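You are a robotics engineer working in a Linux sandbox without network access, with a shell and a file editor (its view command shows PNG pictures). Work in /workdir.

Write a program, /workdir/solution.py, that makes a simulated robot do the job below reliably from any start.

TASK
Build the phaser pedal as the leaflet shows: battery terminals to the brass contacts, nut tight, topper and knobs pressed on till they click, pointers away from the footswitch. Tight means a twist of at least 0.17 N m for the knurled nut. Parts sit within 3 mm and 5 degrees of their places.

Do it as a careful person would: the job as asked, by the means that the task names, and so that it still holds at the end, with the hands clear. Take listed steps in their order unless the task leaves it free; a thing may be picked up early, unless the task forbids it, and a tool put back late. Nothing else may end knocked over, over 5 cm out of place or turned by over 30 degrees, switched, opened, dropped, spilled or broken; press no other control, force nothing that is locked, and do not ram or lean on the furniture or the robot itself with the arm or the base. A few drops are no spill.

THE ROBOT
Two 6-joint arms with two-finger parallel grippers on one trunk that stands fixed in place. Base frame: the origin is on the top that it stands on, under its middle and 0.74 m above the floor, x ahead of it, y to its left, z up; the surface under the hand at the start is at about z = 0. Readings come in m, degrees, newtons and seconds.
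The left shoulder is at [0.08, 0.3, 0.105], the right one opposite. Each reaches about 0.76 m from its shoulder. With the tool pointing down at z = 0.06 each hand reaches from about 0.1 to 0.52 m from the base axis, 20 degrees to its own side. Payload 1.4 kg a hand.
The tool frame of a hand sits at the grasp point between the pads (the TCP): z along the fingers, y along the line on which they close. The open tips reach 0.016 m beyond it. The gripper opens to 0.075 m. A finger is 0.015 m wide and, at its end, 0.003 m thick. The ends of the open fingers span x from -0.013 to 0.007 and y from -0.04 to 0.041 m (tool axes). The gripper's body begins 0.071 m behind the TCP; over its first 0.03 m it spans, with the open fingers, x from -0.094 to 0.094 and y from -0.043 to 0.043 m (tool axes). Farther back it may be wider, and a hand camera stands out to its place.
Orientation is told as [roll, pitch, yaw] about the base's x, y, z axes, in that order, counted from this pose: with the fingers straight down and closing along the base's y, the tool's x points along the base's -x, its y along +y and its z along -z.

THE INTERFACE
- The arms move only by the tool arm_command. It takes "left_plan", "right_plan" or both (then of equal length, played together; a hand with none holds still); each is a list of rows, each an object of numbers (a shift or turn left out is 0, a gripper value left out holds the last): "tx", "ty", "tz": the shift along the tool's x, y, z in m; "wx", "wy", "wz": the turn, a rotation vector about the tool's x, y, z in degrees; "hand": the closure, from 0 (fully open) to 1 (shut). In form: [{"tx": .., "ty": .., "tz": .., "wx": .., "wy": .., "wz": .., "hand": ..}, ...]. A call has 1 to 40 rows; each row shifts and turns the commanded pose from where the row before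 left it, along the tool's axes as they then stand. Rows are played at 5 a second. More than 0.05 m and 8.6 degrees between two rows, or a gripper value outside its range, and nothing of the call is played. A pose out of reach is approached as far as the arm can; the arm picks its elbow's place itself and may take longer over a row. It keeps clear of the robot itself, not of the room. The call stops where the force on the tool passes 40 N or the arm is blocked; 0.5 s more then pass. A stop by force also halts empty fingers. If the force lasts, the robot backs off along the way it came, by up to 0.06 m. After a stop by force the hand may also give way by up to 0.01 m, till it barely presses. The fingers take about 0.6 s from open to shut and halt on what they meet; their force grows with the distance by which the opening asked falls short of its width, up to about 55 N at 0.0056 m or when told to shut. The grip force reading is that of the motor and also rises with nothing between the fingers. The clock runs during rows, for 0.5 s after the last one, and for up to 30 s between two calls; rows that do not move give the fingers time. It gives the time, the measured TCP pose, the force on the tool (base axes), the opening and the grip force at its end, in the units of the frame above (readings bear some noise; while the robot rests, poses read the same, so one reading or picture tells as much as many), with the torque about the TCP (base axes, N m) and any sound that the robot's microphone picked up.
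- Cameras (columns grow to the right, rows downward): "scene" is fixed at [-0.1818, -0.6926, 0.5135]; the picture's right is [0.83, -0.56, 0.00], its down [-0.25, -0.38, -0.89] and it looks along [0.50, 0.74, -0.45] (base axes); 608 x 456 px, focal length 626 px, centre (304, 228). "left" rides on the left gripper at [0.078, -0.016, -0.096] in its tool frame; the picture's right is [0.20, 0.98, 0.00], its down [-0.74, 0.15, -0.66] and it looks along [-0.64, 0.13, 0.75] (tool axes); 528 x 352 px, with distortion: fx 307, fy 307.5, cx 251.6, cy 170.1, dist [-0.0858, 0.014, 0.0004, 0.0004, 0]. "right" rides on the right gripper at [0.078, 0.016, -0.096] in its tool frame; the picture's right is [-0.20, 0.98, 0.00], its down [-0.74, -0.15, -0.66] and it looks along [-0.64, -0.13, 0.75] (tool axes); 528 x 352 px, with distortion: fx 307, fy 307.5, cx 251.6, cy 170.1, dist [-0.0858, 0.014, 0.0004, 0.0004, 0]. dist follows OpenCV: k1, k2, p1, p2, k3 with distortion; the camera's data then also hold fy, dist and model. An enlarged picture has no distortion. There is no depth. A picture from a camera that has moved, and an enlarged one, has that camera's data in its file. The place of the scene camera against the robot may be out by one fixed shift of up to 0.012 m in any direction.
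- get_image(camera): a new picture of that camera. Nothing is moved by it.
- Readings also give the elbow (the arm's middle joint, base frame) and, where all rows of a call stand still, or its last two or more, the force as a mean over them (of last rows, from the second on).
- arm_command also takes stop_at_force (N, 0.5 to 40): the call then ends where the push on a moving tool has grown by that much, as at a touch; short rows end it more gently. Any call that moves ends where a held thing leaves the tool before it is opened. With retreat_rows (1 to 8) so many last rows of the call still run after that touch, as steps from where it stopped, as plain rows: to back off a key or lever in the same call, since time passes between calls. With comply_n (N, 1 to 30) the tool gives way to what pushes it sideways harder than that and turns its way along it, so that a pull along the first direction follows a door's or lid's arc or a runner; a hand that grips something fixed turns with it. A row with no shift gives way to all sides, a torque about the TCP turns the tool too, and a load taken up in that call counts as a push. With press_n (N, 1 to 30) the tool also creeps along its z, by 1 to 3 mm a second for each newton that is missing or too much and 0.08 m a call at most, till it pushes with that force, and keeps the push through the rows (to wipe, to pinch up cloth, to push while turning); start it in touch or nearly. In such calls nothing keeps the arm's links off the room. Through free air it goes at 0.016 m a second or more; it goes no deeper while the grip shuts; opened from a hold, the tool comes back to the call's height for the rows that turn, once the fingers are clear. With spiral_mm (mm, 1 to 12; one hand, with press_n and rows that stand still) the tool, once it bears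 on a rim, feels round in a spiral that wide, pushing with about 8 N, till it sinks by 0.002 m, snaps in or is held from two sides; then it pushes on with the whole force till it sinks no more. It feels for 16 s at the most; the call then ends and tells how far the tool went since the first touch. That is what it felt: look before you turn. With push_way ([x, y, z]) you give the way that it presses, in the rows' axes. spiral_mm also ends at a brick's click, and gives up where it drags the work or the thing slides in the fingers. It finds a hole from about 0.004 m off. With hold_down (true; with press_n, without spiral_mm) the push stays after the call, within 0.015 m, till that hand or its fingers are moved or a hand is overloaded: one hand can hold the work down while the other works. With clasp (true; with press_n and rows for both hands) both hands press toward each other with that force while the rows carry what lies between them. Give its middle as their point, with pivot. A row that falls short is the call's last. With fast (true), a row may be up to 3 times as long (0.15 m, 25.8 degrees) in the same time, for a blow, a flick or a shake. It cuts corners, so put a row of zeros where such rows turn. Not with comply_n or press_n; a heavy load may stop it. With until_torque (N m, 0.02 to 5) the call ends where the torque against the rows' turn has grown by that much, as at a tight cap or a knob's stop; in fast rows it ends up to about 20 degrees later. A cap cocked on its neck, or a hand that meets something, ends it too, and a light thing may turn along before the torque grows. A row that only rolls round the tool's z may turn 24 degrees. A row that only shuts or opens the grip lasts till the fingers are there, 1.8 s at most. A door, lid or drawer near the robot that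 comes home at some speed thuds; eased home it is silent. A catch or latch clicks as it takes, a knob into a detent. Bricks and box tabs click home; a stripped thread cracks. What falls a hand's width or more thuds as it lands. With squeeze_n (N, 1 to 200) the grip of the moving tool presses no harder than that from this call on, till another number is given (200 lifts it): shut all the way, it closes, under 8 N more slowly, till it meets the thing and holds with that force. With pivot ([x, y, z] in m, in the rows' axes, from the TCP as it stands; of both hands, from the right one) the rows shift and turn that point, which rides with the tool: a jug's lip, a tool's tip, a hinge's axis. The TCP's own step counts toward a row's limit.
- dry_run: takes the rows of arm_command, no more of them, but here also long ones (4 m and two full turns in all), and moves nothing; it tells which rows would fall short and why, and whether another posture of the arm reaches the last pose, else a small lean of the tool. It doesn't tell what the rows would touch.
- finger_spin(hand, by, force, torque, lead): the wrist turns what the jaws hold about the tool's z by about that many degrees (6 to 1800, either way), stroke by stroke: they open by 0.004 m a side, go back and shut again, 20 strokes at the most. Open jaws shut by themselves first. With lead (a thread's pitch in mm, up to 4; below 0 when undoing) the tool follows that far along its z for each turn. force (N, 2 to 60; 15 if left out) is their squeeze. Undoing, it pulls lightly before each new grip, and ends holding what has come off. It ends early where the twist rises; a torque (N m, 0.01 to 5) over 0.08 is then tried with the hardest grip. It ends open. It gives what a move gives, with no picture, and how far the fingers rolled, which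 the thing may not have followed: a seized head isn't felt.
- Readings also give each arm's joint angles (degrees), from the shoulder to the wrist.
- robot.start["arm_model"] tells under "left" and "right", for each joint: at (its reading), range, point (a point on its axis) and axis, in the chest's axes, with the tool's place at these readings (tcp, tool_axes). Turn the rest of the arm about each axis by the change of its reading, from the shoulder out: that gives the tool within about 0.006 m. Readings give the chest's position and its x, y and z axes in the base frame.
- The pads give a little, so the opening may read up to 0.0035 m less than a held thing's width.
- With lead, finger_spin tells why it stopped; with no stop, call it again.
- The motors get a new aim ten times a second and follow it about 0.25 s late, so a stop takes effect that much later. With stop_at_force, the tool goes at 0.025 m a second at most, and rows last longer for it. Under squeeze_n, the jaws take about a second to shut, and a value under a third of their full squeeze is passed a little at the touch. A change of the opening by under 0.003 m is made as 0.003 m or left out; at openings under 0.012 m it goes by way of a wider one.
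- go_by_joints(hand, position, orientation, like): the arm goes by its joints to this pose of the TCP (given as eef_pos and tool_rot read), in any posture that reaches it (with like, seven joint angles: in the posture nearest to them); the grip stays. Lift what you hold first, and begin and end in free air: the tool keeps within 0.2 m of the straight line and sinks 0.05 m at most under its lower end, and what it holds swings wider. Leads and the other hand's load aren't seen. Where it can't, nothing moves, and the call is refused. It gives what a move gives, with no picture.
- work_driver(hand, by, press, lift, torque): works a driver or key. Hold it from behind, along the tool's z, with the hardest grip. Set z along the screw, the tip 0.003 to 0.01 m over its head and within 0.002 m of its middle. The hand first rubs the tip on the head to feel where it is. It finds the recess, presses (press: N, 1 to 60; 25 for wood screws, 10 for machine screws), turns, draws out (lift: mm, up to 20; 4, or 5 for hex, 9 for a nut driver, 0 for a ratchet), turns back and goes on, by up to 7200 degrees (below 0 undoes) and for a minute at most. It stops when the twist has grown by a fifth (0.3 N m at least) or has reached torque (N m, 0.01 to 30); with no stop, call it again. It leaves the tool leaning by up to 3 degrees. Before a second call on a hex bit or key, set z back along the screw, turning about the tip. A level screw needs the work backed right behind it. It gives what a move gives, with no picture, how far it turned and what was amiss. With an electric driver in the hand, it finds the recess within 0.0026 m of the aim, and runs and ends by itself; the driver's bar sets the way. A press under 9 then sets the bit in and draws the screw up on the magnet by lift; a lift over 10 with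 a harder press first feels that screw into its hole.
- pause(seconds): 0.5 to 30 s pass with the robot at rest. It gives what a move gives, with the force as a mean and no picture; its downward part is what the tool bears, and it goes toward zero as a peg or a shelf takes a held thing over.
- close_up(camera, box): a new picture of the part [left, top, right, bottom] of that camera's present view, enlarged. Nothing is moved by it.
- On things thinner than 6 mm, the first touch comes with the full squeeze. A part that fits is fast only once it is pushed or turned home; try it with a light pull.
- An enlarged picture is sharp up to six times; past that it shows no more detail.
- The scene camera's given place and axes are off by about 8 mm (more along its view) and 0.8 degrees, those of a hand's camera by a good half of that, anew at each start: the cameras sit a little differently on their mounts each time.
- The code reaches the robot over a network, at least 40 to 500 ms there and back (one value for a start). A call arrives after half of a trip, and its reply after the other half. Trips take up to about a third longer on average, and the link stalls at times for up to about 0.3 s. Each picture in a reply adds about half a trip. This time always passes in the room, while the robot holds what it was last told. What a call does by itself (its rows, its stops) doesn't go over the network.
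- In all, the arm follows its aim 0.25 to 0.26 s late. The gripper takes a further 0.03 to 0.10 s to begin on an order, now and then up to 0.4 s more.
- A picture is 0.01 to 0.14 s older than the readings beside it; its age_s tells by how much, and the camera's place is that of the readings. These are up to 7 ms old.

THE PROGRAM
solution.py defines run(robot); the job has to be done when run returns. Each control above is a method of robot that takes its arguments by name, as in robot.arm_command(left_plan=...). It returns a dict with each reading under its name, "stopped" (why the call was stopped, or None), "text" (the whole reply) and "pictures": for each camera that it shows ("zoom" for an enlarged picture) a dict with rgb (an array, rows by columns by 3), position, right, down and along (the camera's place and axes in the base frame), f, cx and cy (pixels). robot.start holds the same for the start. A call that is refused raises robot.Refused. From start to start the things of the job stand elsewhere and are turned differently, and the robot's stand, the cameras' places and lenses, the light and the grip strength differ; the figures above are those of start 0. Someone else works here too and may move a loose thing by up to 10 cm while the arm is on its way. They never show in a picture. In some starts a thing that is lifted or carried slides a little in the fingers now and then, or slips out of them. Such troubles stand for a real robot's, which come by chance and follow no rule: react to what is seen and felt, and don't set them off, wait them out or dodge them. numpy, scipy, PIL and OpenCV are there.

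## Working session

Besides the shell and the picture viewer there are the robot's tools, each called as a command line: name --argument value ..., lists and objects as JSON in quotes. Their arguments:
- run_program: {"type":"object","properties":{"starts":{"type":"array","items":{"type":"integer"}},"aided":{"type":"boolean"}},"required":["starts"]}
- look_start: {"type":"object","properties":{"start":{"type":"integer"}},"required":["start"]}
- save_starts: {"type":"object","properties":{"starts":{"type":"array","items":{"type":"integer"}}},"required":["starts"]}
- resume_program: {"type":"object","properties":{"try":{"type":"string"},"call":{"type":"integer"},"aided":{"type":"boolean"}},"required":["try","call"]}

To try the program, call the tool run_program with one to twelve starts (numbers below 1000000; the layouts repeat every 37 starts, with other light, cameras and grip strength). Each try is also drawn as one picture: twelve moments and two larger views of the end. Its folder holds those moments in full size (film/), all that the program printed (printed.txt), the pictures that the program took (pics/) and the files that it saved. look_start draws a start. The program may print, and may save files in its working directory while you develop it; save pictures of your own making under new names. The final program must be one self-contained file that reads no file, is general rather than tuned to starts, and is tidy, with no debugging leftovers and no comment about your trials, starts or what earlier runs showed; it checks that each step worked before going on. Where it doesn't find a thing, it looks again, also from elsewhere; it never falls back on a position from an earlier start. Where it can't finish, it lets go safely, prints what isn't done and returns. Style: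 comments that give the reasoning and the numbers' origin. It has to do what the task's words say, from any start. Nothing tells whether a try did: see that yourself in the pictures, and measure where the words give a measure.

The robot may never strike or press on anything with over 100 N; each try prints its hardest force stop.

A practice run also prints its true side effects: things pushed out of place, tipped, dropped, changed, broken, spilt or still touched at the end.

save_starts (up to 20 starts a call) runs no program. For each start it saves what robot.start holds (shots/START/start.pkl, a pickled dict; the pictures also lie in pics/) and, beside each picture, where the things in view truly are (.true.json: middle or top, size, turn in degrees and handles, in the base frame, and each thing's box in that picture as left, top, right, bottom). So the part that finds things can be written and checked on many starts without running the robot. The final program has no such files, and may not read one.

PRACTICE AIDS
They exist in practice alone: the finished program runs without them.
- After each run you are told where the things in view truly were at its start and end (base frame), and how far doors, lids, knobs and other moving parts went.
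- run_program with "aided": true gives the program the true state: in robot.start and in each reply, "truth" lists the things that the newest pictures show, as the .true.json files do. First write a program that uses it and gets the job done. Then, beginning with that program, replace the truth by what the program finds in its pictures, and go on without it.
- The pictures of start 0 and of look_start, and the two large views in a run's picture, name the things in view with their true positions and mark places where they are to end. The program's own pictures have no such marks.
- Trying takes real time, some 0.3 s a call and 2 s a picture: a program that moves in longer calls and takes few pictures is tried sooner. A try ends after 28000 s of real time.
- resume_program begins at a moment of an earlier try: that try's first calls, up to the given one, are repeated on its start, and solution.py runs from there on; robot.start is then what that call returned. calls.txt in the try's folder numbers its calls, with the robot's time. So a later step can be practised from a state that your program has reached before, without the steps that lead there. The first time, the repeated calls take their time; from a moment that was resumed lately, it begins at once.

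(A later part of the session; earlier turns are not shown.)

run_program --starts '[37,39,40,43,44,46,47,48,51,52,53,54]' --aided true

```text
start 37: the program ran to its end; ended at 510 s after 471 calls; force stops 0; side effects: none; picture: runs/033_start37/film.png
truly, at the start (base frame, m): pedal base middle [0.244, -0.054, 0.034], turned -108.0 degrees; pedal jack middle [0.176, 0.23, 0.016], turned -86.0 degrees; pedal jack middle [0.231, 0.234, 0.016], turned -86.0 degrees; block battery middle [0.296, 0.197, 0.015], turned -86.0 degrees; phaser circuit board middle [0.2, 0.161, 0.032], turned -86.0 degrees; pedal shell middle [0.24, -0.195, 0.027], turned -90.0 degrees; knurled nut middle [0.18, -0.253, 0.011], turned 0.0 degrees; footswitch topper middle [0.21, -0.297, 0.013], turned 0.0 degrees; pointer knob middle [0.24, -0.253, 0.015], turned -90.0 degrees; pointer knob middle [0.27, -0.297, 0.015], turned -90.0 degrees; pointer knob middle [0.3, -0.253, 0.015], turned -90.0 degrees; teal band t-shirt middle [0.463, -0.321, 0.032], its own corners (two of the hem, then the upper outer ends) [[0.384, -0.325, 0.001], [0.456, -0.317, 0.001], [0.512, -0.419, 0.001], [0.408, -0.244, 0.001]], the middle of its top edge [0.547, -0.343, 0.005], 21% lying open; pedal leaflet middle [0.531, 0.249, 0.133], turned -94.0 degrees; pedal hardware board middle [0.24, -0.235, 0.005], turned -90.0 degrees; pedal electronics board middle [0.238, 0.193, 0.008], turned -86.0 degrees; toaster browning dial middle [0.372, 0.7, 0.178], turned to 100.0 degrees (shut 0.0, open 250.0)
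truly, at the end (base frame, m): pedal base middle [0.243, -0.052, 0.034], turned -109.0 degrees; pedal jack middle [0.263, -0.079, 0.017], turned -109.0 degrees; pedal jack middle [0.275, -0.044, 0.017], turned 71.0 degrees; pedal shell middle [0.243, -0.052, 0.028], turned -109.0 degrees; knurled nut middle [0.196, -0.036, 0.053], turned -41.0 degrees; footswitch topper middle [0.196, -0.036, 0.066], turned -19.0 degrees; pointer knob middle [0.29, -0.054, 0.059], turned -108.0 degrees; pointer knob middle [0.281, -0.081, 0.059], turned -108.0 degrees; pointer knob middle [0.26, -0.059, 0.059], turned -109.0 degrees; pedal electronics board middle [0.238, 0.193, 0.008], turned -86.0 degrees; pedal hardware board middle [0.24, -0.235, 0.005], turned -90.0 degrees; teal band t-shirt middle [0.463, -0.321, 0.032], its own corners (two of the hem, then the upper outer ends) [[0.384, -0.325, 0.001], [0.456, -0.317, 0.001], [0.512, -0.419, 0.001], [0.408, -0.244, 0.001]], the middle of its top edge [0.547, -0.343, 0.005], 21% lying open; pedal leaflet middle [0.531, 0.249, 0.133], turned -94.0 degrees
truly, parts that move: toaster browning dial turns from 0 (shut) to 250 (open) degrees: 100 at the start, 100 to 100 on the way, 100 at the end
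 53  72.0 done first jack [ 0.39 -0.21  0.17  0.1  -0.59 -0.07]
 81 100.1 done second jack [ 0.16 -0.47  0.25 -0.56 -0.54  0.37]
112 129.9 done battery [ 0.25 -0.03  0.02 -0.81 -0.31  0.38]
150 164.7 done circuit board [ 0.33 -0.53  0.22  0.22 -0.25  0.16]
191 209.1 done shell [ 0.05 -0.25 -0.01  0.04 -0.04  0.04]
306 360.6 done nut [ -0.16  -0.06  -0.18  -0.    -0.07 -23.41]
344 395.8 done topper [ 0.28 -0.32 -0.36 -0.24  0.19 -0.24]
385 430.8 done black knob [ 0.14 -0.37 -0.35  0.33  0.38 -0.69]
410 452.9 red knob caught at [-1.73 -0.58 10.03  0.19  0.29  0.34]
434 472.8 done red knob [ 0.5  -0.36 -0.31 -0.07 -0.35 -0.1 ]
468 503.2 done cream knob [ 0.39 -0.   -0.11  0.45  0.1   0.76]
The pedal is built.
real 1668.0246028900146 cpu 63.643100475

start 39: the program ran to its end; ended at 549 s after 481 calls; force stops 0; side effects: none; picture: runs/033_start39/film.png
truly, at the start (base frame, m): pedal base middle [0.268, -0.058, 0.034], turned -69.0 degrees; pedal jack middle [0.236, 0.237, 0.016], turned -102.0 degrees; pedal jack middle [0.289, 0.226, 0.016], turned -102.0 degrees; block battery middle [0.343, 0.173, 0.015], turned -102.0 degrees; phaser circuit board middle [0.241, 0.164, 0.032], turned -102.0 degrees; pedal shell middle [0.296, -0.201, 0.027], turned -88.0 degrees; knurled nut middle [0.238, -0.261, 0.011], turned 2.0 degrees; footswitch topper middle [0.269, -0.304, 0.013], turned 2.0 degrees; pointer knob middle [0.298, -0.259, 0.015], turned -88.0 degrees; pointer knob middle [0.329, -0.302, 0.015], turned -88.0 degrees; pointer knob middle [0.358, -0.258, 0.015], turned -88.0 degrees; teal band t-shirt middle [0.513, -0.321, 0.032], its own corners (two of the hem, then the upper outer ends) [[0.434, -0.325, 0.001], [0.506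, -0.317, 0.001], [0.562, -0.419, 0.001], [0.458, -0.244, 0.001]], the middle of its top edge [0.597, -0.343, 0.005], 21% lying open; pedal hardware board middle [0.297, -0.241, 0.005], turned -88.0 degrees; pedal electronics board middle [0.286, 0.185, 0.008], turned -102.0 degrees; pedal leaflet middle [0.593, 0.253, 0.133], turned -88.0 degrees; toaster browning dial middle [0.422, 0.7, 0.178], turned to 100.0 degrees (shut 0.0, open 250.0)
truly, at the end (base frame, m): pedal base middle [0.268, -0.06, 0.034], turned -68.0 degrees; pedal jack middle [0.301, -0.066, 0.017], turned -68.0 degrees; pedal jack middle [0.287, -0.032, 0.017], turned 112.0 degrees; pedal shell middle [0.267, -0.06, 0.028], turned -68.0 degrees; knurled nut middle [0.222, -0.078, 0.053], turned -1.0 degrees; footswitch topper middle [0.222, -0.078, 0.066], turned 21.0 degrees; pointer knob middle [0.305, -0.029, 0.059], turned -68.0 degrees; pointer knob middle [0.315, -0.055, 0.059], turned -68.0 degrees; pointer knob middle [0.285, -0.053, 0.059], turned -67.0 degrees; pedal electronics board middle [0.286, 0.185, 0.008], turned -102.0 degrees; pedal hardware board middle [0.297, -0.241, 0.005], turned -88.0 degrees; teal band t-shirt middle [0.513, -0.321, 0.032], its own corners (two of the hem, then the upper outer ends) [[0.434, -0.325, 0.001], [0.506, -0.317, 0.001], [0.562, -0.419, 0.001], [0.458, -0.244, 0.001]], the middle of its top edge [0.597, -0.343, 0.005], 21% lying open; pedal leaflet middle [0.593, 0.253, 0.133], turned -88.0 degrees
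truly, parts that move: toaster browning dial turns from 0 (shut) to 250 (open) degrees: 100 at the start, 100 to 100 on the way, 100 at the end
 57  77.0 done first jack [ 0.26 -0.38  0.34 -0.01 -0.69 -0.32]
 93 114.1 done second jack [ 0.51 -0.37  0.26 -0.48 -0.59  0.1 ]
130 150.2 done battery [-0.17 -2.03  0.55 -0.99 -0.52  0.42]
165 185.9 done circuit board [-0.62  0.26  0.08 -0.05 -0.29  0.41]
207 229.8 done shell [-0.48 -0.04  0.07  0.02  0.28 -0.06]
322 389.6 done nut [  0.04   0.16   0.01   0.1   -0.02 -22.21]
355 422.6 done topper [ 0.16 -0.06 -0.22  0.1   0.28 -0.29]
403 467.0 done black knob [-0.06 -0.05 -0.1   0.61  0.19 -0.35]
437 501.6 done red knob [ 0.31 -0.24 -0.24 -0.04  0.02 -0.75]
478 541.8 done cream knob [ 0.01 -0.17 -0.35  0.25 -0.07 -0.13]
The pedal is built.
real 1880.2941410541534 cpu 59.985266051

start 40: the program ran to its end; ended at 621 s after 502 calls; force stops 0; side effects: none; picture: runs/033_start40/film.png
truly, at the start (base frame, m): pedal base middle [0.255, -0.04, 0.034], turned -94.0 degrees; pedal jack middle [0.239, 0.266, 0.016], turned -87.0 degrees; pedal jack middle [0.294, 0.269, 0.016], turned -87.0 degrees; block battery middle [0.359, 0.232, 0.015], turned -87.0 degrees; phaser circuit board middle [0.262, 0.197, 0.032], turned -87.0 degrees; pedal shell middle [0.293, -0.161, 0.027], turned -90.0 degrees; knurled nut middle [0.233, -0.22, 0.011], turned 0.0 degrees; footswitch topper middle [0.263, -0.263, 0.013], turned 0.0 degrees; pointer knob middle [0.353, -0.219, 0.015], turned -90.0 degrees; teal band t-shirt middle [0.513, -0.271, 0.032], its own corners (two of the hem, then the upper outer ends) [[0.434, -0.275, 0.001], [0.506, -0.267, 0.001], [0.562, -0.369, 0.001], [0.458, -0.194,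 0.001]], the middle of its top edge [0.597, -0.293, 0.005], 21% lying open; pedal electronics board middle [0.301, 0.229, 0.008], turned -87.0 degrees; pedal leaflet middle [0.585, 0.31, 0.133], turned -90.0 degrees; pedal hardware board middle [0.293, -0.201, 0.005], turned -90.0 degrees
truly, at the end (base frame, m): pedal base middle [0.255, -0.039, 0.034], turned -95.0 degrees; pedal jack middle [0.281, -0.059, 0.017], turned -95.0 degrees; pedal jack middle [0.285, -0.023, 0.017], turned 85.0 degrees; block battery middle [0.236, -0.038, 0.016], turned -95.0 degrees; pedal shell middle [0.256, -0.039, 0.028], turned -95.0 degrees; knurled nut middle [0.206, -0.035, 0.053], turned -30.0 degrees; footswitch topper middle [0.206, -0.035, 0.066], turned -4.0 degrees; pointer knob middle [0.303, -0.029, 0.059], turned -94.0 degrees; pointer knob middle [0.3, -0.057, 0.059], turned -94.0 degrees; pointer knob middle [0.275, -0.041, 0.059], turned -94.0 degrees; pedal hardware board middle [0.293, -0.201, 0.005], turned -90.0 degrees; pedal electronics board middle [0.301, 0.229, 0.008], turned -87.0 degrees; teal band t-shirt middle [0.513, -0.271, 0.032], its own corners (two of the hem, then the upper outer ends) [[0.434, -0.275, 0.001], [0.506, -0.267, 0.001], [0.562, -0.369, 0.001], [0.458, -0.194, 0.001]], the middle of its top edge [0.597, -0.293, 0.005], 21% lying open; pedal leaflet middle [0.585, 0.31, 0.133], turned -90.0 degrees
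truly, parts that move: heated propagator warmth selector turns from 0 (shut) to 150 (open) degrees: 0 at the start, 0 to 0 on the way, 0 at the end
 54  74.2 done first jack [-0.06  0.18  0.22 -0.59 -0.71  0.2 ]
 90 121.3 done second jack [ 0.4  -0.44  0.28  0.15 -0.51 -0.25]
122 158.4 done battery [-0.02 -0.11  0.09 -0.82 -0.83 -0.28]
153 194.1 done circuit board [-0.32 -0.08  0.06  0.23 -0.14 -0.  ]
Trying again: the shell slipped out of the fingers.
225 269.0 done shell [ 0.74 -0.49 -0.42  0.01 -0.15 -0.09]
353 455.8 done nut [  0.01  -0.16  -0.47   0.21   0.06 -25.16]
387 492.7 done topper [-0.06 -0.23 -0.41  0.09  0.04  0.46]
428 536.3 done black knob [ 0.26 -0.21 -0.31 -0.04  0.05  0.01]
465 576.3 done red knob [ 1.04 -0.77 -0.34  0.09 -0.08  0.48]
499 613.5 done cream knob [ 0.61 -0.19 -0.28  0.11 -0.01  0.78]
The pedal is built.
real 1990.6479988098145 cpu 61.990835136

start 43: the program ran to its end; ended at 2182 s after 690 calls; force stops 0; side effects: none; picture: runs/033_start43/film.png
truly, at the start (base frame, m): pedal base middle [0.247, -0.048, 0.034], turned -82.0 degrees; pedal jack middle [0.23, 0.22, 0.016], turned -90.0 degrees; pedal jack middle [0.285, 0.219, 0.016], turned -90.0 degrees; block battery middle [0.348, 0.178, 0.015], turned -90.0 degrees; phaser circuit board middle [0.249, 0.149, 0.032], turned -90.0 degrees; pedal shell middle [0.302, -0.202, 0.027], turned -95.0 degrees; knurled nut middle [0.237, -0.254, 0.011], turned -5.0 degrees; footswitch topper middle [0.263, -0.301, 0.013], turned -5.0 degrees; pointer knob middle [0.297, -0.26, 0.015], turned -95.0 degrees; pointer knob middle [0.323, -0.306, 0.015], turned -95.0 degrees; pointer knob middle [0.357, -0.265, 0.015], turned -95.0 degrees; teal band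 t-shirt middle [0.513, -0.321, 0.032], its own corners (two of the hem, then the upper outer ends) [[0.434, -0.325, 0.001], [0.506, -0.317, 0.001], [0.562, -0.419, 0.001], [0.458, -0.244, 0.001]], the middle of its top edge [0.597, -0.343, 0.005], 21% lying open; pedal hardware board middle [0.298, -0.242, 0.005], turned -95.0 degrees; pedal leaflet middle [0.57, 0.256, 0.133], turned -88.0 degrees; pedal electronics board middle [0.29, 0.179, 0.008], turned -90.0 degrees; kitchen scale tare button middle [0.194, 0.645, 0.159], slid to -0.0 (shut 0.0, open 0.002)
truly, at the end (base frame, m): pedal base middle [0.247, -0.048, 0.034], turned -82.0 degrees; pedal jack middle [0.277, -0.062, 0.017], turned -83.0 degrees; pedal jack middle [0.272, -0.026, 0.017], turned 98.0 degrees; block battery middle [0.309, 0.196, 0.015], turned 144.0 degrees; phaser circuit board middle [0.249, 0.149, 0.032], turned -90.0 degrees; pedal shell middle [0.302, -0.202, 0.027], turned -95.0 degrees; knurled nut middle [0.237, -0.254, 0.011], turned -5.0 degrees; footswitch topper middle [0.263, -0.301, 0.013], turned -5.0 degrees; pointer knob middle [0.297, -0.26, 0.015], turned -95.0 degrees; pointer knob middle [0.323, -0.306, 0.015], turned -95.0 degrees; pointer knob middle [0.357, -0.265, 0.015], turned -95.0 degrees; pedal electronics board middle [0.29, 0.179, 0.008], turned -90.0 degrees; pedal hardware board middle [0.298, -0.242, 0.005], turned -95.0 degrees; teal band t-shirt middle [0.513, -0.321, 0.032], its own corners (two of the hem, then the upper outer ends) [[0.434, -0.325, 0.001], [0.506, -0.317, 0.001], [0.562, -0.419, 0.001], [0.458, -0.244, 0.001]], the middle of its top edge [0.597, -0.343, 0.005], 21% lying open; pedal leaflet middle [0.57, 0.256, 0.133], turned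 -88.0 degrees; kitchen scale tare button middle [0.194, 0.645, 0.159], slid to -0.0 (shut 0.0, open 0.002)
truly, parts that move: kitchen scale tare button slides from 0 (shut) to 2 (open) mm: -0 at the start, -0 to -0 on the way, -0 at the end
 50  74.2 done first jack [ 0.06  0.05  0.16 -0.79 -0.62 -0.33]
 78 115.6 done second jack [-0.16  0.26  0.21  0.17 -0.55 -0.37]
Trying again: the battery slipped out of the fingers.
Trying again: the battery is nowhere to be seen.
Trying again: the battery is nowhere to be seen.
Trying again: the battery is nowhere to be seen.
Trying again: the battery is nowhere to be seen.
Trying again: the battery is nowhere to be seen.
Trying again: the battery is nowhere to be seen.
Trying again: the battery is nowhere to be seen.
Not done: battery, circuit board, shell, nut, topper, black knob, red knob, cream knob.
real 5941.8890261650085 cpu 1345.7359318

start 44: the program ran to its end; ended at 666 s after 596 calls; force stops 0; side effects: none; picture: runs/033_start44/film.png
truly, at the start (base frame, m): pedal base middle [0.285, -0.066, 0.034], turned -67.0 degrees; pedal jack middle [0.228, 0.221, 0.016], turned -94.0 degrees; pedal jack middle [0.282, 0.218, 0.016], turned -94.0 degrees; block battery middle [0.343, 0.173, 0.015], turned -94.0 degrees; phaser circuit board middle [0.243, 0.15, 0.032], turned -94.0 degrees; pedal shell middle [0.299, -0.204, 0.027], turned -96.0 degrees; knurled nut middle [0.234, -0.255, 0.011], turned -6.0 degrees; footswitch topper middle [0.259, -0.302, 0.013], turned -6.0 degrees; pointer knob middle [0.293, -0.262, 0.015], turned -96.0 degrees; pointer knob middle [0.318, -0.309, 0.015], turned -96.0 degrees; pointer knob middle [0.353, -0.268, 0.015], turned -96.0 degrees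; teal band t-shirt middle [0.513, -0.321, 0.032], its own corners (two of the hem, then the upper outer ends) [[0.434, -0.325, 0.001], [0.506, -0.317, 0.001], [0.562, -0.419, 0.001], [0.458, -0.244, 0.001]], the middle of its top edge [0.597, -0.343, 0.005], 21% lying open; pedal hardware board middle [0.295, -0.244, 0.005], turned -96.0 degrees; pedal leaflet middle [0.593, 0.259, 0.133], turned -89.0 degrees; pedal electronics board middle [0.285, 0.177, 0.008], turned -94.0 degrees; kitchen scale middle [0.28, 0.7, 0.149], turned -90.0 degrees
truly, at the end (base frame, m): pedal base middle [0.284, -0.065, 0.034], turned -67.0 degrees; pedal jack middle [0.317, -0.071, 0.017], turned -67.0 degrees; pedal jack middle [0.303, -0.038, 0.017], turned 113.0 degrees; pedal shell middle [0.284, -0.065, 0.028], turned -67.0 degrees; knurled nut middle [0.239, -0.084, 0.053], turned 1.0 degrees; footswitch topper middle [0.239, -0.084, 0.066], turned 22.0 degrees; pointer knob middle [0.321, -0.034, 0.059], turned -67.0 degrees; pointer knob middle [0.332, -0.06, 0.059], turned -66.0 degrees; pointer knob middle [0.301, -0.058, 0.059], turned -66.0 degrees; pedal electronics board middle [0.285, 0.177, 0.008], turned -94.0 degrees; pedal hardware board middle [0.295, -0.244, 0.005], turned -96.0 degrees; teal band t-shirt middle [0.513, -0.321, 0.032], its own corners (two of the hem, then the upper outer ends) [[0.434, -0.325, 0.001], [0.506, -0.317, 0.001], [0.562, -0.419, 0.001], [0.458, -0.244, 0.001]], the middle of its top edge [0.597, -0.343, 0.005], 21% lying open; pedal leaflet middle [0.593, 0.259, 0.133], turned -89.0 degrees
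 54  66.8 first jack caught at [ 0.43 -0.22  1.86  6.95 -0.48  2.11]
 61  74.5 first jack caught at [ 0.35 -1.27  2.81  9.65  0.54 -0.09]
 83  91.7 first jack caught at [ 0.08 -1.56  2.19  6.42  0.09 -0.89]
 96 102.6 first jack caught at [-0.06 -1.31  2.7   9.15 -0.   -0.32]
115 118.3 first jack caught at [-0.15 -1.78  1.69  4.2   0.13 -0.93]
131 130.7 first jack caught at [ 0.42 -1.79  1.68  4.19  0.28 -1.5 ]
Trying again: the first jack will not go into its seat.
185 196.8 done first jack [ 0.12  0.28  0.15 -0.32 -0.7  -0.  ]
213 230.2 done second jack [ 0.11 -0.31  0.27  0.07 -0.93  0.  ]
Trying again: the battery is no longer where it was.
Trying again: the battery slipped out of the fingers.
279 308.8 done battery [-0.41  0.14  0.04 -0.26 -1.35  1.2 ]
307 336.9 done circuit board [-0.44  0.08 -0.04  0.09 -0.35  0.46]
347 376.6 done shell [-0.32  0.6  -0.    0.07 -0.05  0.12]
457 527.6 done nut [ -0.04   0.01  -0.12   0.14  -0.03 -21.49]
491 559.7 done topper [-0.04 -0.03 -0.28  0.06  0.08 -0.27]
522 589.6 done black knob [ 0.01 -0.35 -0.33  0.01  0.03 -0.24]
556 623.2 done red knob [ 0.25 -0.38 -0.26  0.05 -0.05 -0.57]
593 657.9 done cream knob [ 0.24  0.28 -0.28  0.1  -0.13  0.01]
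The pedal is built.
real 2058.7132556438446 cpu 82.547985505

start 46: the program ran to its end; ended at 741 s after 535 calls; force stops 0; side effects: none; picture: runs/033_start46/film.png
truly, at the start (base frame, m): pedal base middle [0.233, -0.049, 0.034], turned -96.0 degrees; pedal jack middle [0.245, 0.221, 0.016], turned -83.0 degrees; pedal jack middle [0.3, 0.228, 0.016], turned -83.0 degrees; block battery middle [0.368, 0.195, 0.015], turned -83.0 degrees; phaser circuit board middle [0.274, 0.153, 0.032], turned -83.0 degrees; pedal shell middle [0.298, -0.202, 0.027], turned -96.0 degrees; knurled nut middle [0.233, -0.254, 0.011], turned -6.0 degrees; footswitch topper middle [0.258, -0.3, 0.013], turned -6.0 degrees; pointer knob middle [0.292, -0.26, 0.015], turned -96.0 degrees; pointer knob middle [0.318, -0.306, 0.015], turned -96.0 degrees; pointer knob middle [0.352, -0.265, 0.015], turned -96.0 degrees; teal band t-shirt middle [0.513, -0.321, 0.032], its own corners (two of the hem, then the upper outer ends) [[0.434, -0.325, 0.001], [0.506, -0.317, 0.001], [0.562, -0.419, 0.001], [0.458, -0.244, 0.001]], the middle of its top edge [0.597, -0.343, 0.005], 21% lying open; pedal leaflet middle [0.558, 0.256, 0.133], turned -87.0 degrees; pedal hardware board middle [0.294, -0.242, 0.005], turned -96.0 degrees; pedal electronics board middle [0.31, 0.188, 0.008], turned -83.0 degrees; toaster browning dial middle [0.422, 0.7, 0.178], turned to 100.0 degrees (shut 0.0, open 250.0)
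truly, at the end (base frame, m): pedal base middle [0.232, -0.048, 0.034], turned -96.0 degrees; pedal jack middle [0.258, -0.069, 0.017], turned -97.0 degrees; pedal jack middle [0.262, -0.033, 0.017], turned 84.0 degrees; block battery middle [0.213, -0.046, 0.016], turned -97.0 degrees; pedal shell middle [0.232, -0.048, 0.028], turned -96.0 degrees; knurled nut middle [0.184, -0.043, 0.053], turned -30.0 degrees; footswitch topper middle [0.184, -0.043, 0.066], turned -7.0 degrees; pointer knob middle [0.28, -0.039, 0.059], turned -96.0 degrees; pointer knob middle [0.276, -0.067, 0.059], turned -96.0 degrees; pointer knob middle [0.251, -0.05, 0.059], turned -97.0 degrees; pedal hardware board middle [0.294, -0.242, 0.005], turned -96.0 degrees; pedal electronics board middle [0.31, 0.188, 0.008], turned -83.0 degrees; teal band t-shirt middle [0.513, -0.321, 0.032], its own corners (two of the hem, then the upper outer ends) [[0.434, -0.325, 0.001], [0.506, -0.317, 0.001], [0.562, -0.419, 0.001], [0.458, -0.244, 0.001]], the middle of its top edge [0.597, -0.343, 0.005], 21% lying open; pedal leaflet middle [0.558, 0.256, 0.133], turned -87.0 degrees
truly, parts that move: toaster browning dial turns from 0 (shut) to 250 (open) degrees: 100 at the start, 100 to 100 on the way, 100 at the end
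 64  93.1 done first jack [ 0.2   0.3   0.32 -0.36 -1.32  0.2 ]
103 150.3 done second jack [ 0.07  0.41  0.27  0.23 -0.37 -0.35]
139 196.1 done battery [-0.07  0.65 -0.03 -0.62 -0.47  0.09]
Trying again: the circuit board slipped out of the fingers.
196 275.5 done circuit board [-0.37  0.01  0.17  0.19 -0.2   0.22]
251 335.0 done shell [-0.15 -0.06 -0.05 -0.38 -0.09 -0.12]
372 532.1 done nut [ -0.02  -0.07  -0.24   0.04   0.04 -23.76]
408 577.3 done topper [-0.01 -0.01 -0.25 -0.41 -0.05 -0.33]
451 630.6 done black knob [ 0.08 -0.34 -0.25 -0.06 -0.12 -0.03]
493 682.7 done red knob [ 0.07 -0.44 -0.4   0.26 -0.31  0.1 ]
532 731.1 done cream knob [ 0.74  0.13 -0.42  0.33 -0.13  0.29]
The pedal is built.
real 2150.820036172867 cpu 65.514245736

start 47: the program ran to its end; ended at 805 s after 532 calls; force stops 0; side effects: none; picture: runs/033_start47/film.png
truly, at the start (base frame, m): pedal base middle [0.296, -0.056, 0.034], turned -97.0 degrees; pedal jack middle [0.242, 0.229, 0.016], turned -100.0 degrees; pedal jack middle [0.297, 0.22, 0.016], turned -100.0 degrees; block battery middle [0.352, 0.169, 0.015], turned -100.0 degrees; pedal shell middle [0.299, -0.208, 0.027], turned -90.0 degrees; knurled nut middle [0.239, -0.267, 0.011], turned 0.0 degrees; footswitch topper middle [0.269, -0.31, 0.013], turned 0.0 degrees; pointer knob middle [0.329, -0.31, 0.015], turned -90.0 degrees; pointer knob middle [0.359, -0.266, 0.015], turned -90.0 degrees; teal band t-shirt middle [0.513, -0.321, 0.032], its own corners (two of the hem, then the upper outer ends) [[0.434, -0.325, 0.001], [0.506, -0.317, 0.001], [0.562, -0.419, 0.001], [0.458, -0.244, 0.001]], the middle of its top edge [0.597, -0.343, 0.005], 21% lying open; pedal hardware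 board middle [0.299, -0.248, 0.005], turned -90.0 degrees; pedal leaflet middle [0.577, 0.254, 0.133], turned -88.0 degrees; pedal electronics board middle [0.295, 0.179, 0.008], turned -100.0 degrees; lantern pane middle [0.363, 0.397, -0.217], turned -90.0 degrees; lantern pane middle [0.311, 0.397, -0.217], turned -90.0 degrees; lantern glass board middle [0.285, 0.305, -0.24], turned -90.0 degrees
truly, at the end (base frame, m): pedal base middle [0.296, -0.056, 0.034], turned -97.0 degrees; pedal jack middle [0.322, -0.078, 0.017], turned -97.0 degrees; pedal jack middle [0.326, -0.042, 0.017], turned 83.0 degrees; block battery middle [0.277, -0.054, 0.016], turned -97.0 degrees; phaser circuit board middle [0.267, 0.13, 0.026], turned -12.0 degrees; pedal shell middle [0.299, -0.208, 0.027], turned -90.0 degrees; knurled nut middle [0.239, -0.267, 0.011], turned 0.0 degrees; footswitch topper middle [0.269, -0.31, 0.013], turned 0.0 degrees; pointer knob middle [0.299, -0.266, 0.015], turned -90.0 degrees; pointer knob middle [0.329, -0.31, 0.015], turned -90.0 degrees; pointer knob middle [0.359, -0.266, 0.015], turned -90.0 degrees; pedal hardware board middle [0.299, -0.248, 0.005], turned -90.0 degrees; pedal electronics board middle [0.295, 0.179, 0.008], turned -100.0 degrees; teal band t-shirt middle [0.513, -0.321, 0.032], its own corners (two of the hem, then the upper outer ends) [[0.434, -0.325, 0.001], [0.506, -0.317, 0.001], [0.562, -0.419, 0.001], [0.458, -0.244, 0.001]], the middle of its top edge [0.597, -0.343, 0.005], 21% lying open; pedal leaflet middle [0.577, 0.254, 0.133], turned -88.0 degrees; lantern glass board middle [0.285, 0.305, -0.24], turned -90.0 degrees
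truly, parts that move: kitchen scale tare button slides from 0 (shut) to 2 (open) mm: -0 at the start, -0 to -0 on the way, -0 at the end; heated propagator warmth selector turns from 0 (shut) to 150 (open) degrees: 0 at the start, 0 to 0 on the way, 0 at the end
 62  67.6 done first jack [ 0.46  0.11  0.34 -0.53 -0.54  0.27]
 96 104.5 done second jack [-0.03 -0.31  0.27  0.4  -0.52 -0.36]
126 131.0 done battery [-0.45 -0.06  0.07 -0.84 -0.22 -0.04]
Trying again: the circuit board slipped out of the fingers.
Trying again: the circuit board is nowhere to be seen.
Trying again: the circuit board is nowhere to be seen.
Trying again: the circuit board is nowhere to be seen.
Trying again: the circuit board is nowhere to be seen.
Trying again: the circuit board is nowhere to be seen.
Trying again: the circuit board is nowhere to be seen.
Trying again: the circuit board is nowhere to be seen.
Not done: circuit board, shell, nut, topper, black knob, red knob, cream knob.
real 1856.010478258133 cpu 170.887316323

start 48: the program ran to its end; ended at 651 s after 469 calls; force stops 0; side effects: none; picture: runs/033_start48/film.png
truly, at the start (base frame, m): pedal base middle [0.285, -0.026, 0.034], turned -98.0 degrees; pedal jack middle [0.23, 0.281, 0.016], turned -90.0 degrees; pedal jack middle [0.285, 0.281, 0.016], turned -90.0 degrees; block battery middle [0.348, 0.24, 0.015], turned -90.0 degrees; phaser circuit board middle [0.25, 0.21, 0.032], turned -90.0 degrees; pedal shell middle [0.29, -0.145, 0.027], turned -90.0 degrees; knurled nut middle [0.23, -0.203, 0.011], turned 0.0 degrees; footswitch topper middle [0.26, -0.247, 0.013], turned 0.0 degrees; pointer knob middle [0.32, -0.247, 0.015], turned -90.0 degrees; teal band t-shirt middle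 [0.513, -0.271, 0.032], its own corners (two of the hem, then the upper outer ends) [[0.434, -0.275, 0.001], [0.506, -0.267, 0.001], [0.562, -0.369, 0.001], [0.458, -0.194, 0.001]], the middle of its top edge [0.597, -0.293, 0.005], 21% lying open; pedal electronics board middle [0.29, 0.24, 0.008], turned -90.0 degrees; pedal leaflet middle [0.576, 0.307, 0.133], turned -93.0 degrees; pedal hardware board middle [0.29, -0.185, 0.005], turned -90.0 degrees
truly, at the end (base frame, m): pedal base middle [0.285, -0.026, 0.034], turned -98.0 degrees; pedal jack middle [0.31, -0.049, 0.017], turned -98.0 degrees; pedal jack middle [0.315, -0.012, 0.017], turned 82.0 degrees; block battery middle [0.266, -0.024, 0.016], turned -97.0 degrees; pedal shell middle [0.284, -0.027, 0.028], turned -98.0 degrees; knurled nut middle [0.236, -0.02, 0.053], turned -34.0 degrees; footswitch topper middle [0.236, -0.02, 0.066], turned -8.0 degrees; pointer knob middle [0.332, -0.019, 0.059], turned -98.0 degrees; pointer knob middle [0.328, -0.047, 0.059], turned -98.0 degrees; pointer knob middle [0.303, -0.029, 0.059], turned -97.0 degrees; pedal electronics board middle [0.29, 0.24, 0.008], turned -90.0 degrees; pedal hardware board middle [0.29, -0.185, 0.005], turned -90.0 degrees; teal band t-shirt middle [0.513, -0.271, 0.032], its own corners (two of the hem, then the upper outer ends) [[0.434, -0.275, 0.001], [0.506, -0.267, 0.001], [0.562, -0.369, 0.001], [0.458, -0.194, 0.001]], the middle of its top edge [0.597, -0.293, 0.005], 21% lying open; pedal leaflet middle [0.576, 0.307, 0.133], turned -93.0 degrees
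 57  85.5 done first jack [ 0.76 -0.42  0.34 -0.55 -1.49  0.14]
 90 135.2 done second jack [-0.08 -0.3   0.35  0.37 -0.98 -0.29]
131 185.1 done battery [-0.2   0.11  0.1  -0.4  -0.92  1.45]
162 225.5 done circuit board [ 0.67  0.06 -0.34  0.22 -0.13  0.23]
219 284.8 done shell [ 0.51 -0.88 -0.5  -0.1  -0.26  0.06]
338 480.7 done nut [  0.08  -0.27  -0.46   0.09   0.06 -25.52]
369 519.9 done topper [ 0.2  -0.38 -0.56 -0.03 -0.08 -0.08]
403 561.3 done black knob [ 0.06 -0.06 -0.39  0.16 -0.06 -0.14]
433 600.6 done red knob [ 0.27 -0.24 -0.21 -0.03 -0.14  0.29]
466 642.2 done cream knob [ 0.15 -0.37 -0.26  0.28 -0.18  0.76]
The pedal is built.
real 2057.3154513835907 cpu 52.949951994

start 51: the program ran to its end; ended at 708 s after 467 calls; force stops 0; side effects: none; picture: runs/033_start51/film.png
truly, at the start (base frame, m): pedal base middle [0.245, -0.013, 0.034], turned -91.0 degrees; pedal jack middle [0.199, 0.281, 0.016], turned -103.0 degrees; pedal jack middle [0.253, 0.269, 0.016], turned -103.0 degrees; block battery middle [0.306, 0.216, 0.015], turned -103.0 degrees; phaser circuit board middle [0.204, 0.208, 0.032], turned -103.0 degrees; pedal shell middle [0.249, -0.158, 0.027], turned -91.0 degrees; knurled nut middle [0.188, -0.215, 0.011], turned -1.0 degrees; teal band t-shirt middle [0.463, -0.271, 0.032], its own corners (two of the hem, then the upper outer ends) [[0.384, -0.275, 0.001], [0.456, -0.267, 0.001], [0.512, -0.369, 0.001], [0.408, -0.194, 0.001]], the middle of its top edge [0.547, -0.293, 0.005], 21% lying open; pedal leaflet middle [0.517, 0.302, 0.133], turned -96.0 degrees; pedal electronics board middle [0.249, 0.228, 0.008], turned -103.0 degrees; pedal hardware board middle [0.248, -0.198, 0.005], turned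 -91.0 degrees
truly, at the end (base frame, m): pedal base middle [0.244, -0.014, 0.034], turned -91.0 degrees; pedal jack middle [0.272, -0.033, 0.017], turned -91.0 degrees; pedal jack middle [0.272, 0.003, 0.017], turned 89.0 degrees; pedal shell middle [0.244, -0.015, 0.028], turned -91.0 degrees; knurled nut middle [0.195, -0.014, 0.053], turned -37.0 degrees; footswitch topper middle [0.195, -0.014, 0.066], turned 0.0 degrees; pointer knob middle [0.29, -0.001, 0.059], turned -89.0 degrees; pointer knob middle [0.29, -0.029, 0.059], turned -90.0 degrees; pointer knob middle [0.263, -0.015, 0.059], turned -90.0 degrees; pedal electronics board middle [0.249, 0.228, 0.008], turned -103.0 degrees; pedal hardware board middle [0.248, -0.198, 0.005], turned -91.0 degrees; teal band t-shirt middle [0.463, -0.271, 0.032], its own corners (two of the hem, then the upper outer ends) [[0.384, -0.275, 0.001], [0.456, -0.267, 0.001], [0.512, -0.369, 0.001], [0.408, -0.194, 0.001]], the middle of its top edge [0.547, -0.293, 0.005], 21% lying open; pedal leaflet middle [0.517, 0.302, 0.133], turned -96.0 degrees
truly, parts that move: heated propagator warmth selector turns from 0 (shut) to 150 (open) degrees: 0 at the start, 0 to 0 on the way, 0 at the end
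 53  87.2 done first jack [-0.04 -0.41  0.22 -0.29 -0.53  0.18]
 83 135.7 done second jack [ 0.23  0.24  0.21 -0.03 -0.43 -0.39]
111 174.2 done battery [ 0.1   0.23  0.3  -1.45 -0.26 -0.13]
142 216.0 done circuit board [ 0.1   0.3   0.21  0.25 -0.09  0.22]
Trying again: the shell slipped out of the fingers.
205 314.3 done shell [ 0.14  0.03 -0.3  -0.11  0.23 -0.02]
323 510.4 done nut [ -0.01   0.01  -0.14   0.03   0.15 -35.77]
357 555.5 done topper [ 0.26  0.06 -0.25 -0.18  0.04  0.03]
394 603.9 done black knob [-0.04 -0.06 -0.3   0.09  0.07 -0.16]
428 650.0 done red knob [ 0.29 -0.56 -0.25 -0.04 -0.14 -0.6 ]
464 698.0 done cream knob [ 0.45 -0.21 -0.29  0.03  0.03 -0.  ]
The pedal is built.
real 2030.537108182907 cpu 64.166981041

start 52: the program ran to its end; ended at 478 s after 473 calls; force stops 0; side effects: none; picture: runs/033_start52/film.png
truly, at the start (base frame, m): pedal base middle [0.244, -0.015, 0.034], turned -90.0 degrees; pedal jack middle [0.238, 0.272, 0.016], turned -94.0 degrees; pedal jack middle [0.293, 0.268, 0.016], turned -94.0 degrees; block battery middle [0.353, 0.222, 0.015], turned -94.0 degrees; phaser circuit board middle [0.253, 0.2, 0.032], turned -94.0 degrees; pedal shell middle [0.288, -0.16, 0.027], turned -86.0 degrees; knurled nut middle [0.231, -0.221, 0.011], turned 4.0 degrees; pointer knob middle [0.351, -0.214, 0.015], turned -86.0 degrees; teal band t-shirt middle [0.513, -0.271, 0.032], its own corners (two of the hem, then the upper outer ends) [[0.434, -0.275, 0.001], [0.506, -0.267, 0.001], [0.562, -0.369, 0.001], [0.458, -0.194, 0.001]], the middle of its top edge [0.597, -0.293, 0.005], 21% lying open; pedal electronics board middle [0.295, 0.227, 0.008], turned -94.0 degrees; pedal leaflet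 middle [0.579, 0.302, 0.133], turned -92.0 degrees; pedal hardware board middle [0.29, -0.199, 0.005], turned -86.0 degrees
truly, at the end (base frame, m): pedal base middle [0.243, -0.016, 0.034], turned -90.0 degrees; pedal jack middle [0.272, -0.034, 0.017], turned -89.0 degrees; pedal jack middle [0.271, 0.002, 0.017], turned 90.0 degrees; block battery middle [0.225, -0.016, 0.016], turned -90.0 degrees; pedal shell middle [0.243, -0.016, 0.028], turned -90.0 degrees; knurled nut middle [0.194, -0.016, 0.053], turned -23.0 degrees; footswitch topper middle [0.194, -0.016, 0.066], turned 0.0 degrees; pointer knob middle [0.289, -0.002, 0.059], turned -89.0 degrees; pointer knob middle [0.289, -0.03, 0.059], turned -90.0 degrees; pointer knob middle [0.262, -0.016, 0.059], turned -90.0 degrees; pedal hardware board middle [0.29, -0.199, 0.005], turned -86.0 degrees; pedal electronics board middle [0.295, 0.227, 0.008], turned -94.0 degrees; teal band t-shirt middle [0.513, -0.271, 0.032], its own corners (two of the hem, then the upper outer ends) [[0.434, -0.275, 0.001], [0.506, -0.267, 0.001], [0.562, -0.369, 0.001], [0.458, -0.194, 0.001]], the middle of its top edge [0.597, -0.293, 0.005], 21% lying open; pedal leaflet middle [0.579, 0.302, 0.133], turned -92.0 degrees
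truly, parts that move: heated propagator warmth selector turns from 0 (shut) to 150 (open) degrees: 0 at the start, 0 to 0 on the way, 0 at the end
 59  65.3 done first jack [ 0.57  0.17  0.26 -0.59 -0.64  0.31]
 89 100.0 done second jack [ 0.41  0.35  0.26  0.33 -0.63 -0.47]
117 126.3 done battery [ 0.31  0.65  0.03 -0.76 -0.51  0.1 ]
148 153.8 done circuit board [-0.23  0.06  0.07  0.3  -0.15  0.57]
201 192.6 done shell [-0.61  0.11  0.22 -0.01  0.02 -0.09]
331 351.3 done nut [ -0.11  -0.1   -0.2    0.24  -0.15 -21.06]
368 383.0 done topper [ 0.07 -0.17 -0.25 -0.29 -0.35 -0.06]
399 410.9 done black knob [-0.41  0.3   0.05 -0.03 -0.22 -0.2 ]
433 440.5 done red knob [ 0.06  0.1   0.18 -0.01 -0.41 -0.51]
470 470.5 done cream knob [-0.1   0.53  0.19 -0.03 -0.27  0.5 ]
The pedal is built.
real 1641.0515687465668 cpu 54.264647258

start 53: the program ran to its end; ended at 603 s after 476 calls; force stops 0; side effects: none; picture: runs/033_start53/film.png
truly, at the start (base frame, m): pedal base middle [0.302, -0.027, 0.034], turned -81.0 degrees; pedal jack middle [0.23, 0.274, 0.016], turned -89.0 degrees; pedal jack middle [0.285, 0.275, 0.016], turned -89.0 degrees; block battery middle [0.349, 0.235, 0.015], turned -89.0 degrees; phaser circuit board middle [0.251, 0.204, 0.032], turned -89.0 degrees; pedal shell middle [0.3, -0.146, 0.027], turned -92.0 degrees; footswitch topper middle [0.266, -0.247, 0.013], turned -2.0 degrees; pointer knob middle [0.298, -0.204, 0.015], turned -92.0 degrees; pointer knob middle [0.326, -0.249, 0.015], turned -92.0 degrees; pointer knob middle [0.358, -0.207, 0.015], turned -92.0 degrees; teal band t-shirt middle [0.513, -0.271, 0.032], its own corners (two of the hem, then the upper outer ends) [[0.434, -0.275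, 0.001], [0.506, -0.267, 0.001], [0.562, -0.369, 0.001], [0.458, -0.194, 0.001]], the middle of its top edge [0.597, -0.293, 0.005], 21% lying open; pedal electronics board middle [0.291, 0.234, 0.008], turned -89.0 degrees; pedal leaflet middle [0.573, 0.29, 0.133], turned -90.0 degrees; pedal hardware board middle [0.299, -0.186, 0.005], turned -92.0 degrees
truly, at the end (base frame, m): pedal base middle [0.301, -0.027, 0.034], turned -81.0 degrees; pedal jack middle [0.332, -0.04, 0.017], turned -81.0 degrees; pedal jack middle [0.326, -0.005, 0.017], turned 99.0 degrees; block battery middle [0.282, -0.03, 0.016], turned -81.0 degrees; pedal shell middle [0.301, -0.027, 0.028], turned -81.0 degrees; knurled nut middle [0.253, -0.035, 0.053], turned -15.0 degrees; footswitch topper middle [0.253, -0.035, 0.066], turned 9.0 degrees; pointer knob middle [0.344, -0.006, 0.059], turned -80.0 degrees; pointer knob middle [0.348, -0.034, 0.059], turned -81.0 degrees; pointer knob middle [0.319, -0.024, 0.059], turned -80.0 degrees; pedal electronics board middle [0.291, 0.234, 0.008], turned -89.0 degrees; pedal hardware board middle [0.299, -0.186, 0.005], turned -92.0 degrees; teal band t-shirt middle [0.513, -0.271, 0.032], its own corners (two of the hem, then the upper outer ends) [[0.434, -0.275, 0.001], [0.506, -0.267, 0.001], [0.562, -0.369, 0.001], [0.458, -0.194, 0.001]], the middle of its top edge [0.597, -0.293, 0.005], 21% lying open; pedal leaflet middle [0.573, 0.29, 0.133], turned -90.0 degrees
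 57  81.4 done first jack [-0.07 -0.22  0.39  0.68 -0.59 -0.12]
 88 117.5 done second jack [ 0.44  0.15  0.25 -0.45 -0.95  0.01]
126 158.1 done battery [-0.36  0.5  -0.02 -0.9  -0.03 -0.25]
157 193.3 done circuit board [ 0.16  0.   -0.49  0.07 -0.14  0.26]
Trying again: the shell slipped out of the fingers.
Trying again: the shell or its neighbour is no longer where it was.
218 271.6 done shell [ 0.15 -0.17  0.04  0.06  0.07  0.02]
340 447.0 done nut [ -0.11  -0.3   -0.24  -0.02   0.13 -24.35]
371 481.6 done topper [-0.07 -0.22 -0.59 -0.17  0.11 -0.11]
402 517.0 done black knob [ 0.28 -0.37 -0.53 -0.42  0.26  0.  ]
433 552.6 done red knob [ 0.15 -0.51 -0.16 -0.03 -0.12 -0.61]
473 594.8 done cream knob [ 0.25  0.01 -0.18  0.23 -0.04  0.21]
The pedal is built.
real 1951.8985254764557 cpu 68.854999905

start 54: the program ran to its end; ended at 558 s after 532 calls; force stops 0; side effects: none; picture: runs/033_start54/film.png
truly, at the start (base frame, m): pedal base middle [0.281, -0.06, 0.034], turned -98.0 degrees; pedal jack middle [0.244, 0.228, 0.016], turned -82.0 degrees; pedal jack middle [0.298, 0.236, 0.016], turned -82.0 degrees; block battery middle [0.366, 0.204, 0.015], turned -82.0 degrees; phaser circuit board middle [0.273, 0.161, 0.032], turned -82.0 degrees; pedal shell middle [0.29, -0.195, 0.027], turned -90.0 degrees; knurled nut middle [0.23, -0.253, 0.011], turned 0.0 degrees; footswitch topper middle [0.26, -0.297, 0.013], turned 0.0 degrees; pointer knob middle [0.29, -0.253, 0.015], turned -90.0 degrees; pointer knob middle [0.32, -0.297, 0.015], turned -90.0 degrees; pointer knob middle [0.35, -0.253, 0.015], turned -90.0 degrees; teal band t-shirt middle [0.513, -0.321, 0.032], its own corners (two of the hem, then the upper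 outer ends) [[0.434, -0.325, 0.001], [0.506, -0.317, 0.001], [0.562, -0.419, 0.001], [0.458, -0.244, 0.001]], the middle of its top edge [0.597, -0.343, 0.005], 21% lying open; pedal hardware board middle [0.29, -0.235, 0.005], turned -90.0 degrees; pedal electronics board middle [0.308, 0.196, 0.008], turned -82.0 degrees; pedal leaflet middle [0.586, 0.24, 0.133], turned -90.0 degrees; lantern glass board middle [0.285, 0.305, -0.24], turned -90.0 degrees
truly, at the end (base frame, m): pedal base middle [0.28, -0.06, 0.034], turned -99.0 degrees; pedal jack middle [0.305, -0.082, 0.017], turned -99.0 degrees; pedal jack middle [0.311, -0.046, 0.017], turned 81.0 degrees; block battery middle [0.262, -0.058, 0.016], turned -99.0 degrees; pedal shell middle [0.28, -0.06, 0.028], turned -99.0 degrees; knurled nut middle [0.232, -0.052, 0.053], turned -35.0 degrees; footswitch topper middle [0.232, -0.052, 0.066], turned -10.0 degrees; pointer knob middle [0.328, -0.054, 0.059], turned -98.0 degrees; pointer knob middle [0.324, -0.081, 0.059], turned -97.0 degrees; pointer knob middle [0.299, -0.063, 0.059], turned -100.0 degrees; pedal hardware board middle [0.29, -0.235, 0.005], turned -90.0 degrees; pedal electronics board middle [0.308, 0.196, 0.008], turned -82.0 degrees; teal band t-shirt middle [0.513, -0.321, 0.032], its own corners (two of the hem, then the upper outer ends) [[0.434, -0.325, 0.001], [0.506, -0.317, 0.001], [0.562, -0.419, 0.001], [0.458, -0.244, 0.001]], the middle of its top edge [0.597, -0.343, 0.005], 21% lying open; pedal leaflet middle [0.586, 0.24, 0.133], turned -90.0 degrees; lantern glass board middle [0.285, 0.305, -0.24], turned -90.0 degrees
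 51  68.4 done first jack [-0.13  0.08  0.72  0.91 -0.59 -0.54]
 82  99.7 done second jack [-0.11  0.13  0.26 -0.55 -0.78  0.  ]
110 128.9 done battery [ 0.17 -0.69  0.15 -0.58 -0.76  0.35]
142 161.2 done circuit board [-0.49  0.21  0.03  0.15 -0.2   0.23]
196 206.4 done shell [-0.25 -0.36 -0.04 -0.17 -0.07 -0.04]
324 375.6 done nut [ -0.09  -0.25  -0.39   0.13  -0.08 -23.48]
356 403.1 topper caught at [ 0.61  1.18  7.37  0.31 -0.13 -0.1 ]
386 427.4 done topper [-0.17 -0.01 -0.28 -0.04 -0.2  -0.31]
426 463.3 done black knob [ 0.32 -0.07  0.25  0.03 -0.42 -1.12]
461 491.6 red knob caught at [-1.33 -1.8  11.03 -0.16  0.21 -0.05]
491 516.5 done red knob [-0.4  -0.06  0.35  0.07 -0.23 -0.15]
529 551.3 done cream knob [ 0.36  0.07  0.4   0.1  -0.19  0.59]
The pedal is built.
real 1910.9571206569672 cpu 60.769790491
```

```bash
cd /workdir; ls; wc -l src/*; cat build.py; ls runs | tail -15
```

```text
ba0.py
build.py
fitgeo.py
lib0.py
models_p.py
mont.py
pics
runs
shots
solution.py
src
start0
tmp
   174 src/a_geom.py
   125 src/b_edges.py
   101 src/c_belief.py
   190 src/d_parts.py
   273 src/e_arm.py
   377 src/f_eyes.py
   534 src/g_job.py
    16 src/h_run.py
   105 src/z_dev.py
  1895 total
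import re,sys,glob
"""build.py EXP  -> dev build;  build.py final -> the finished program"""
final=sys.argv[1]=='final'
files=sorted(glob.glob('/workdir/src/[a-y]_*.py'))+([] if final else ['/workdir/src/z_dev.py',sys.argv[1]])
out=''
for f in files:
    s=open(f).read()
    s=re.sub(r'^from [a-z]_\w+ import \*\n','',s,flags=re.M)
    if final: s=re.sub(r'^.*#DEV\n','',s,flags=re.M)
    out+=s.strip('\n')+'\n\n\n'
open(sys.argv[2] if len(sys.argv)>2 else '/workdir/solution.py','w').write(out.rstrip('\n')+'\n')
030_start52
031_start37
032_start37
033_start37
033_start39
033_start40
033_start43
033_start44
033_start46
033_start47
033_start48
033_start51
033_start52
033_start53
033_start54
```

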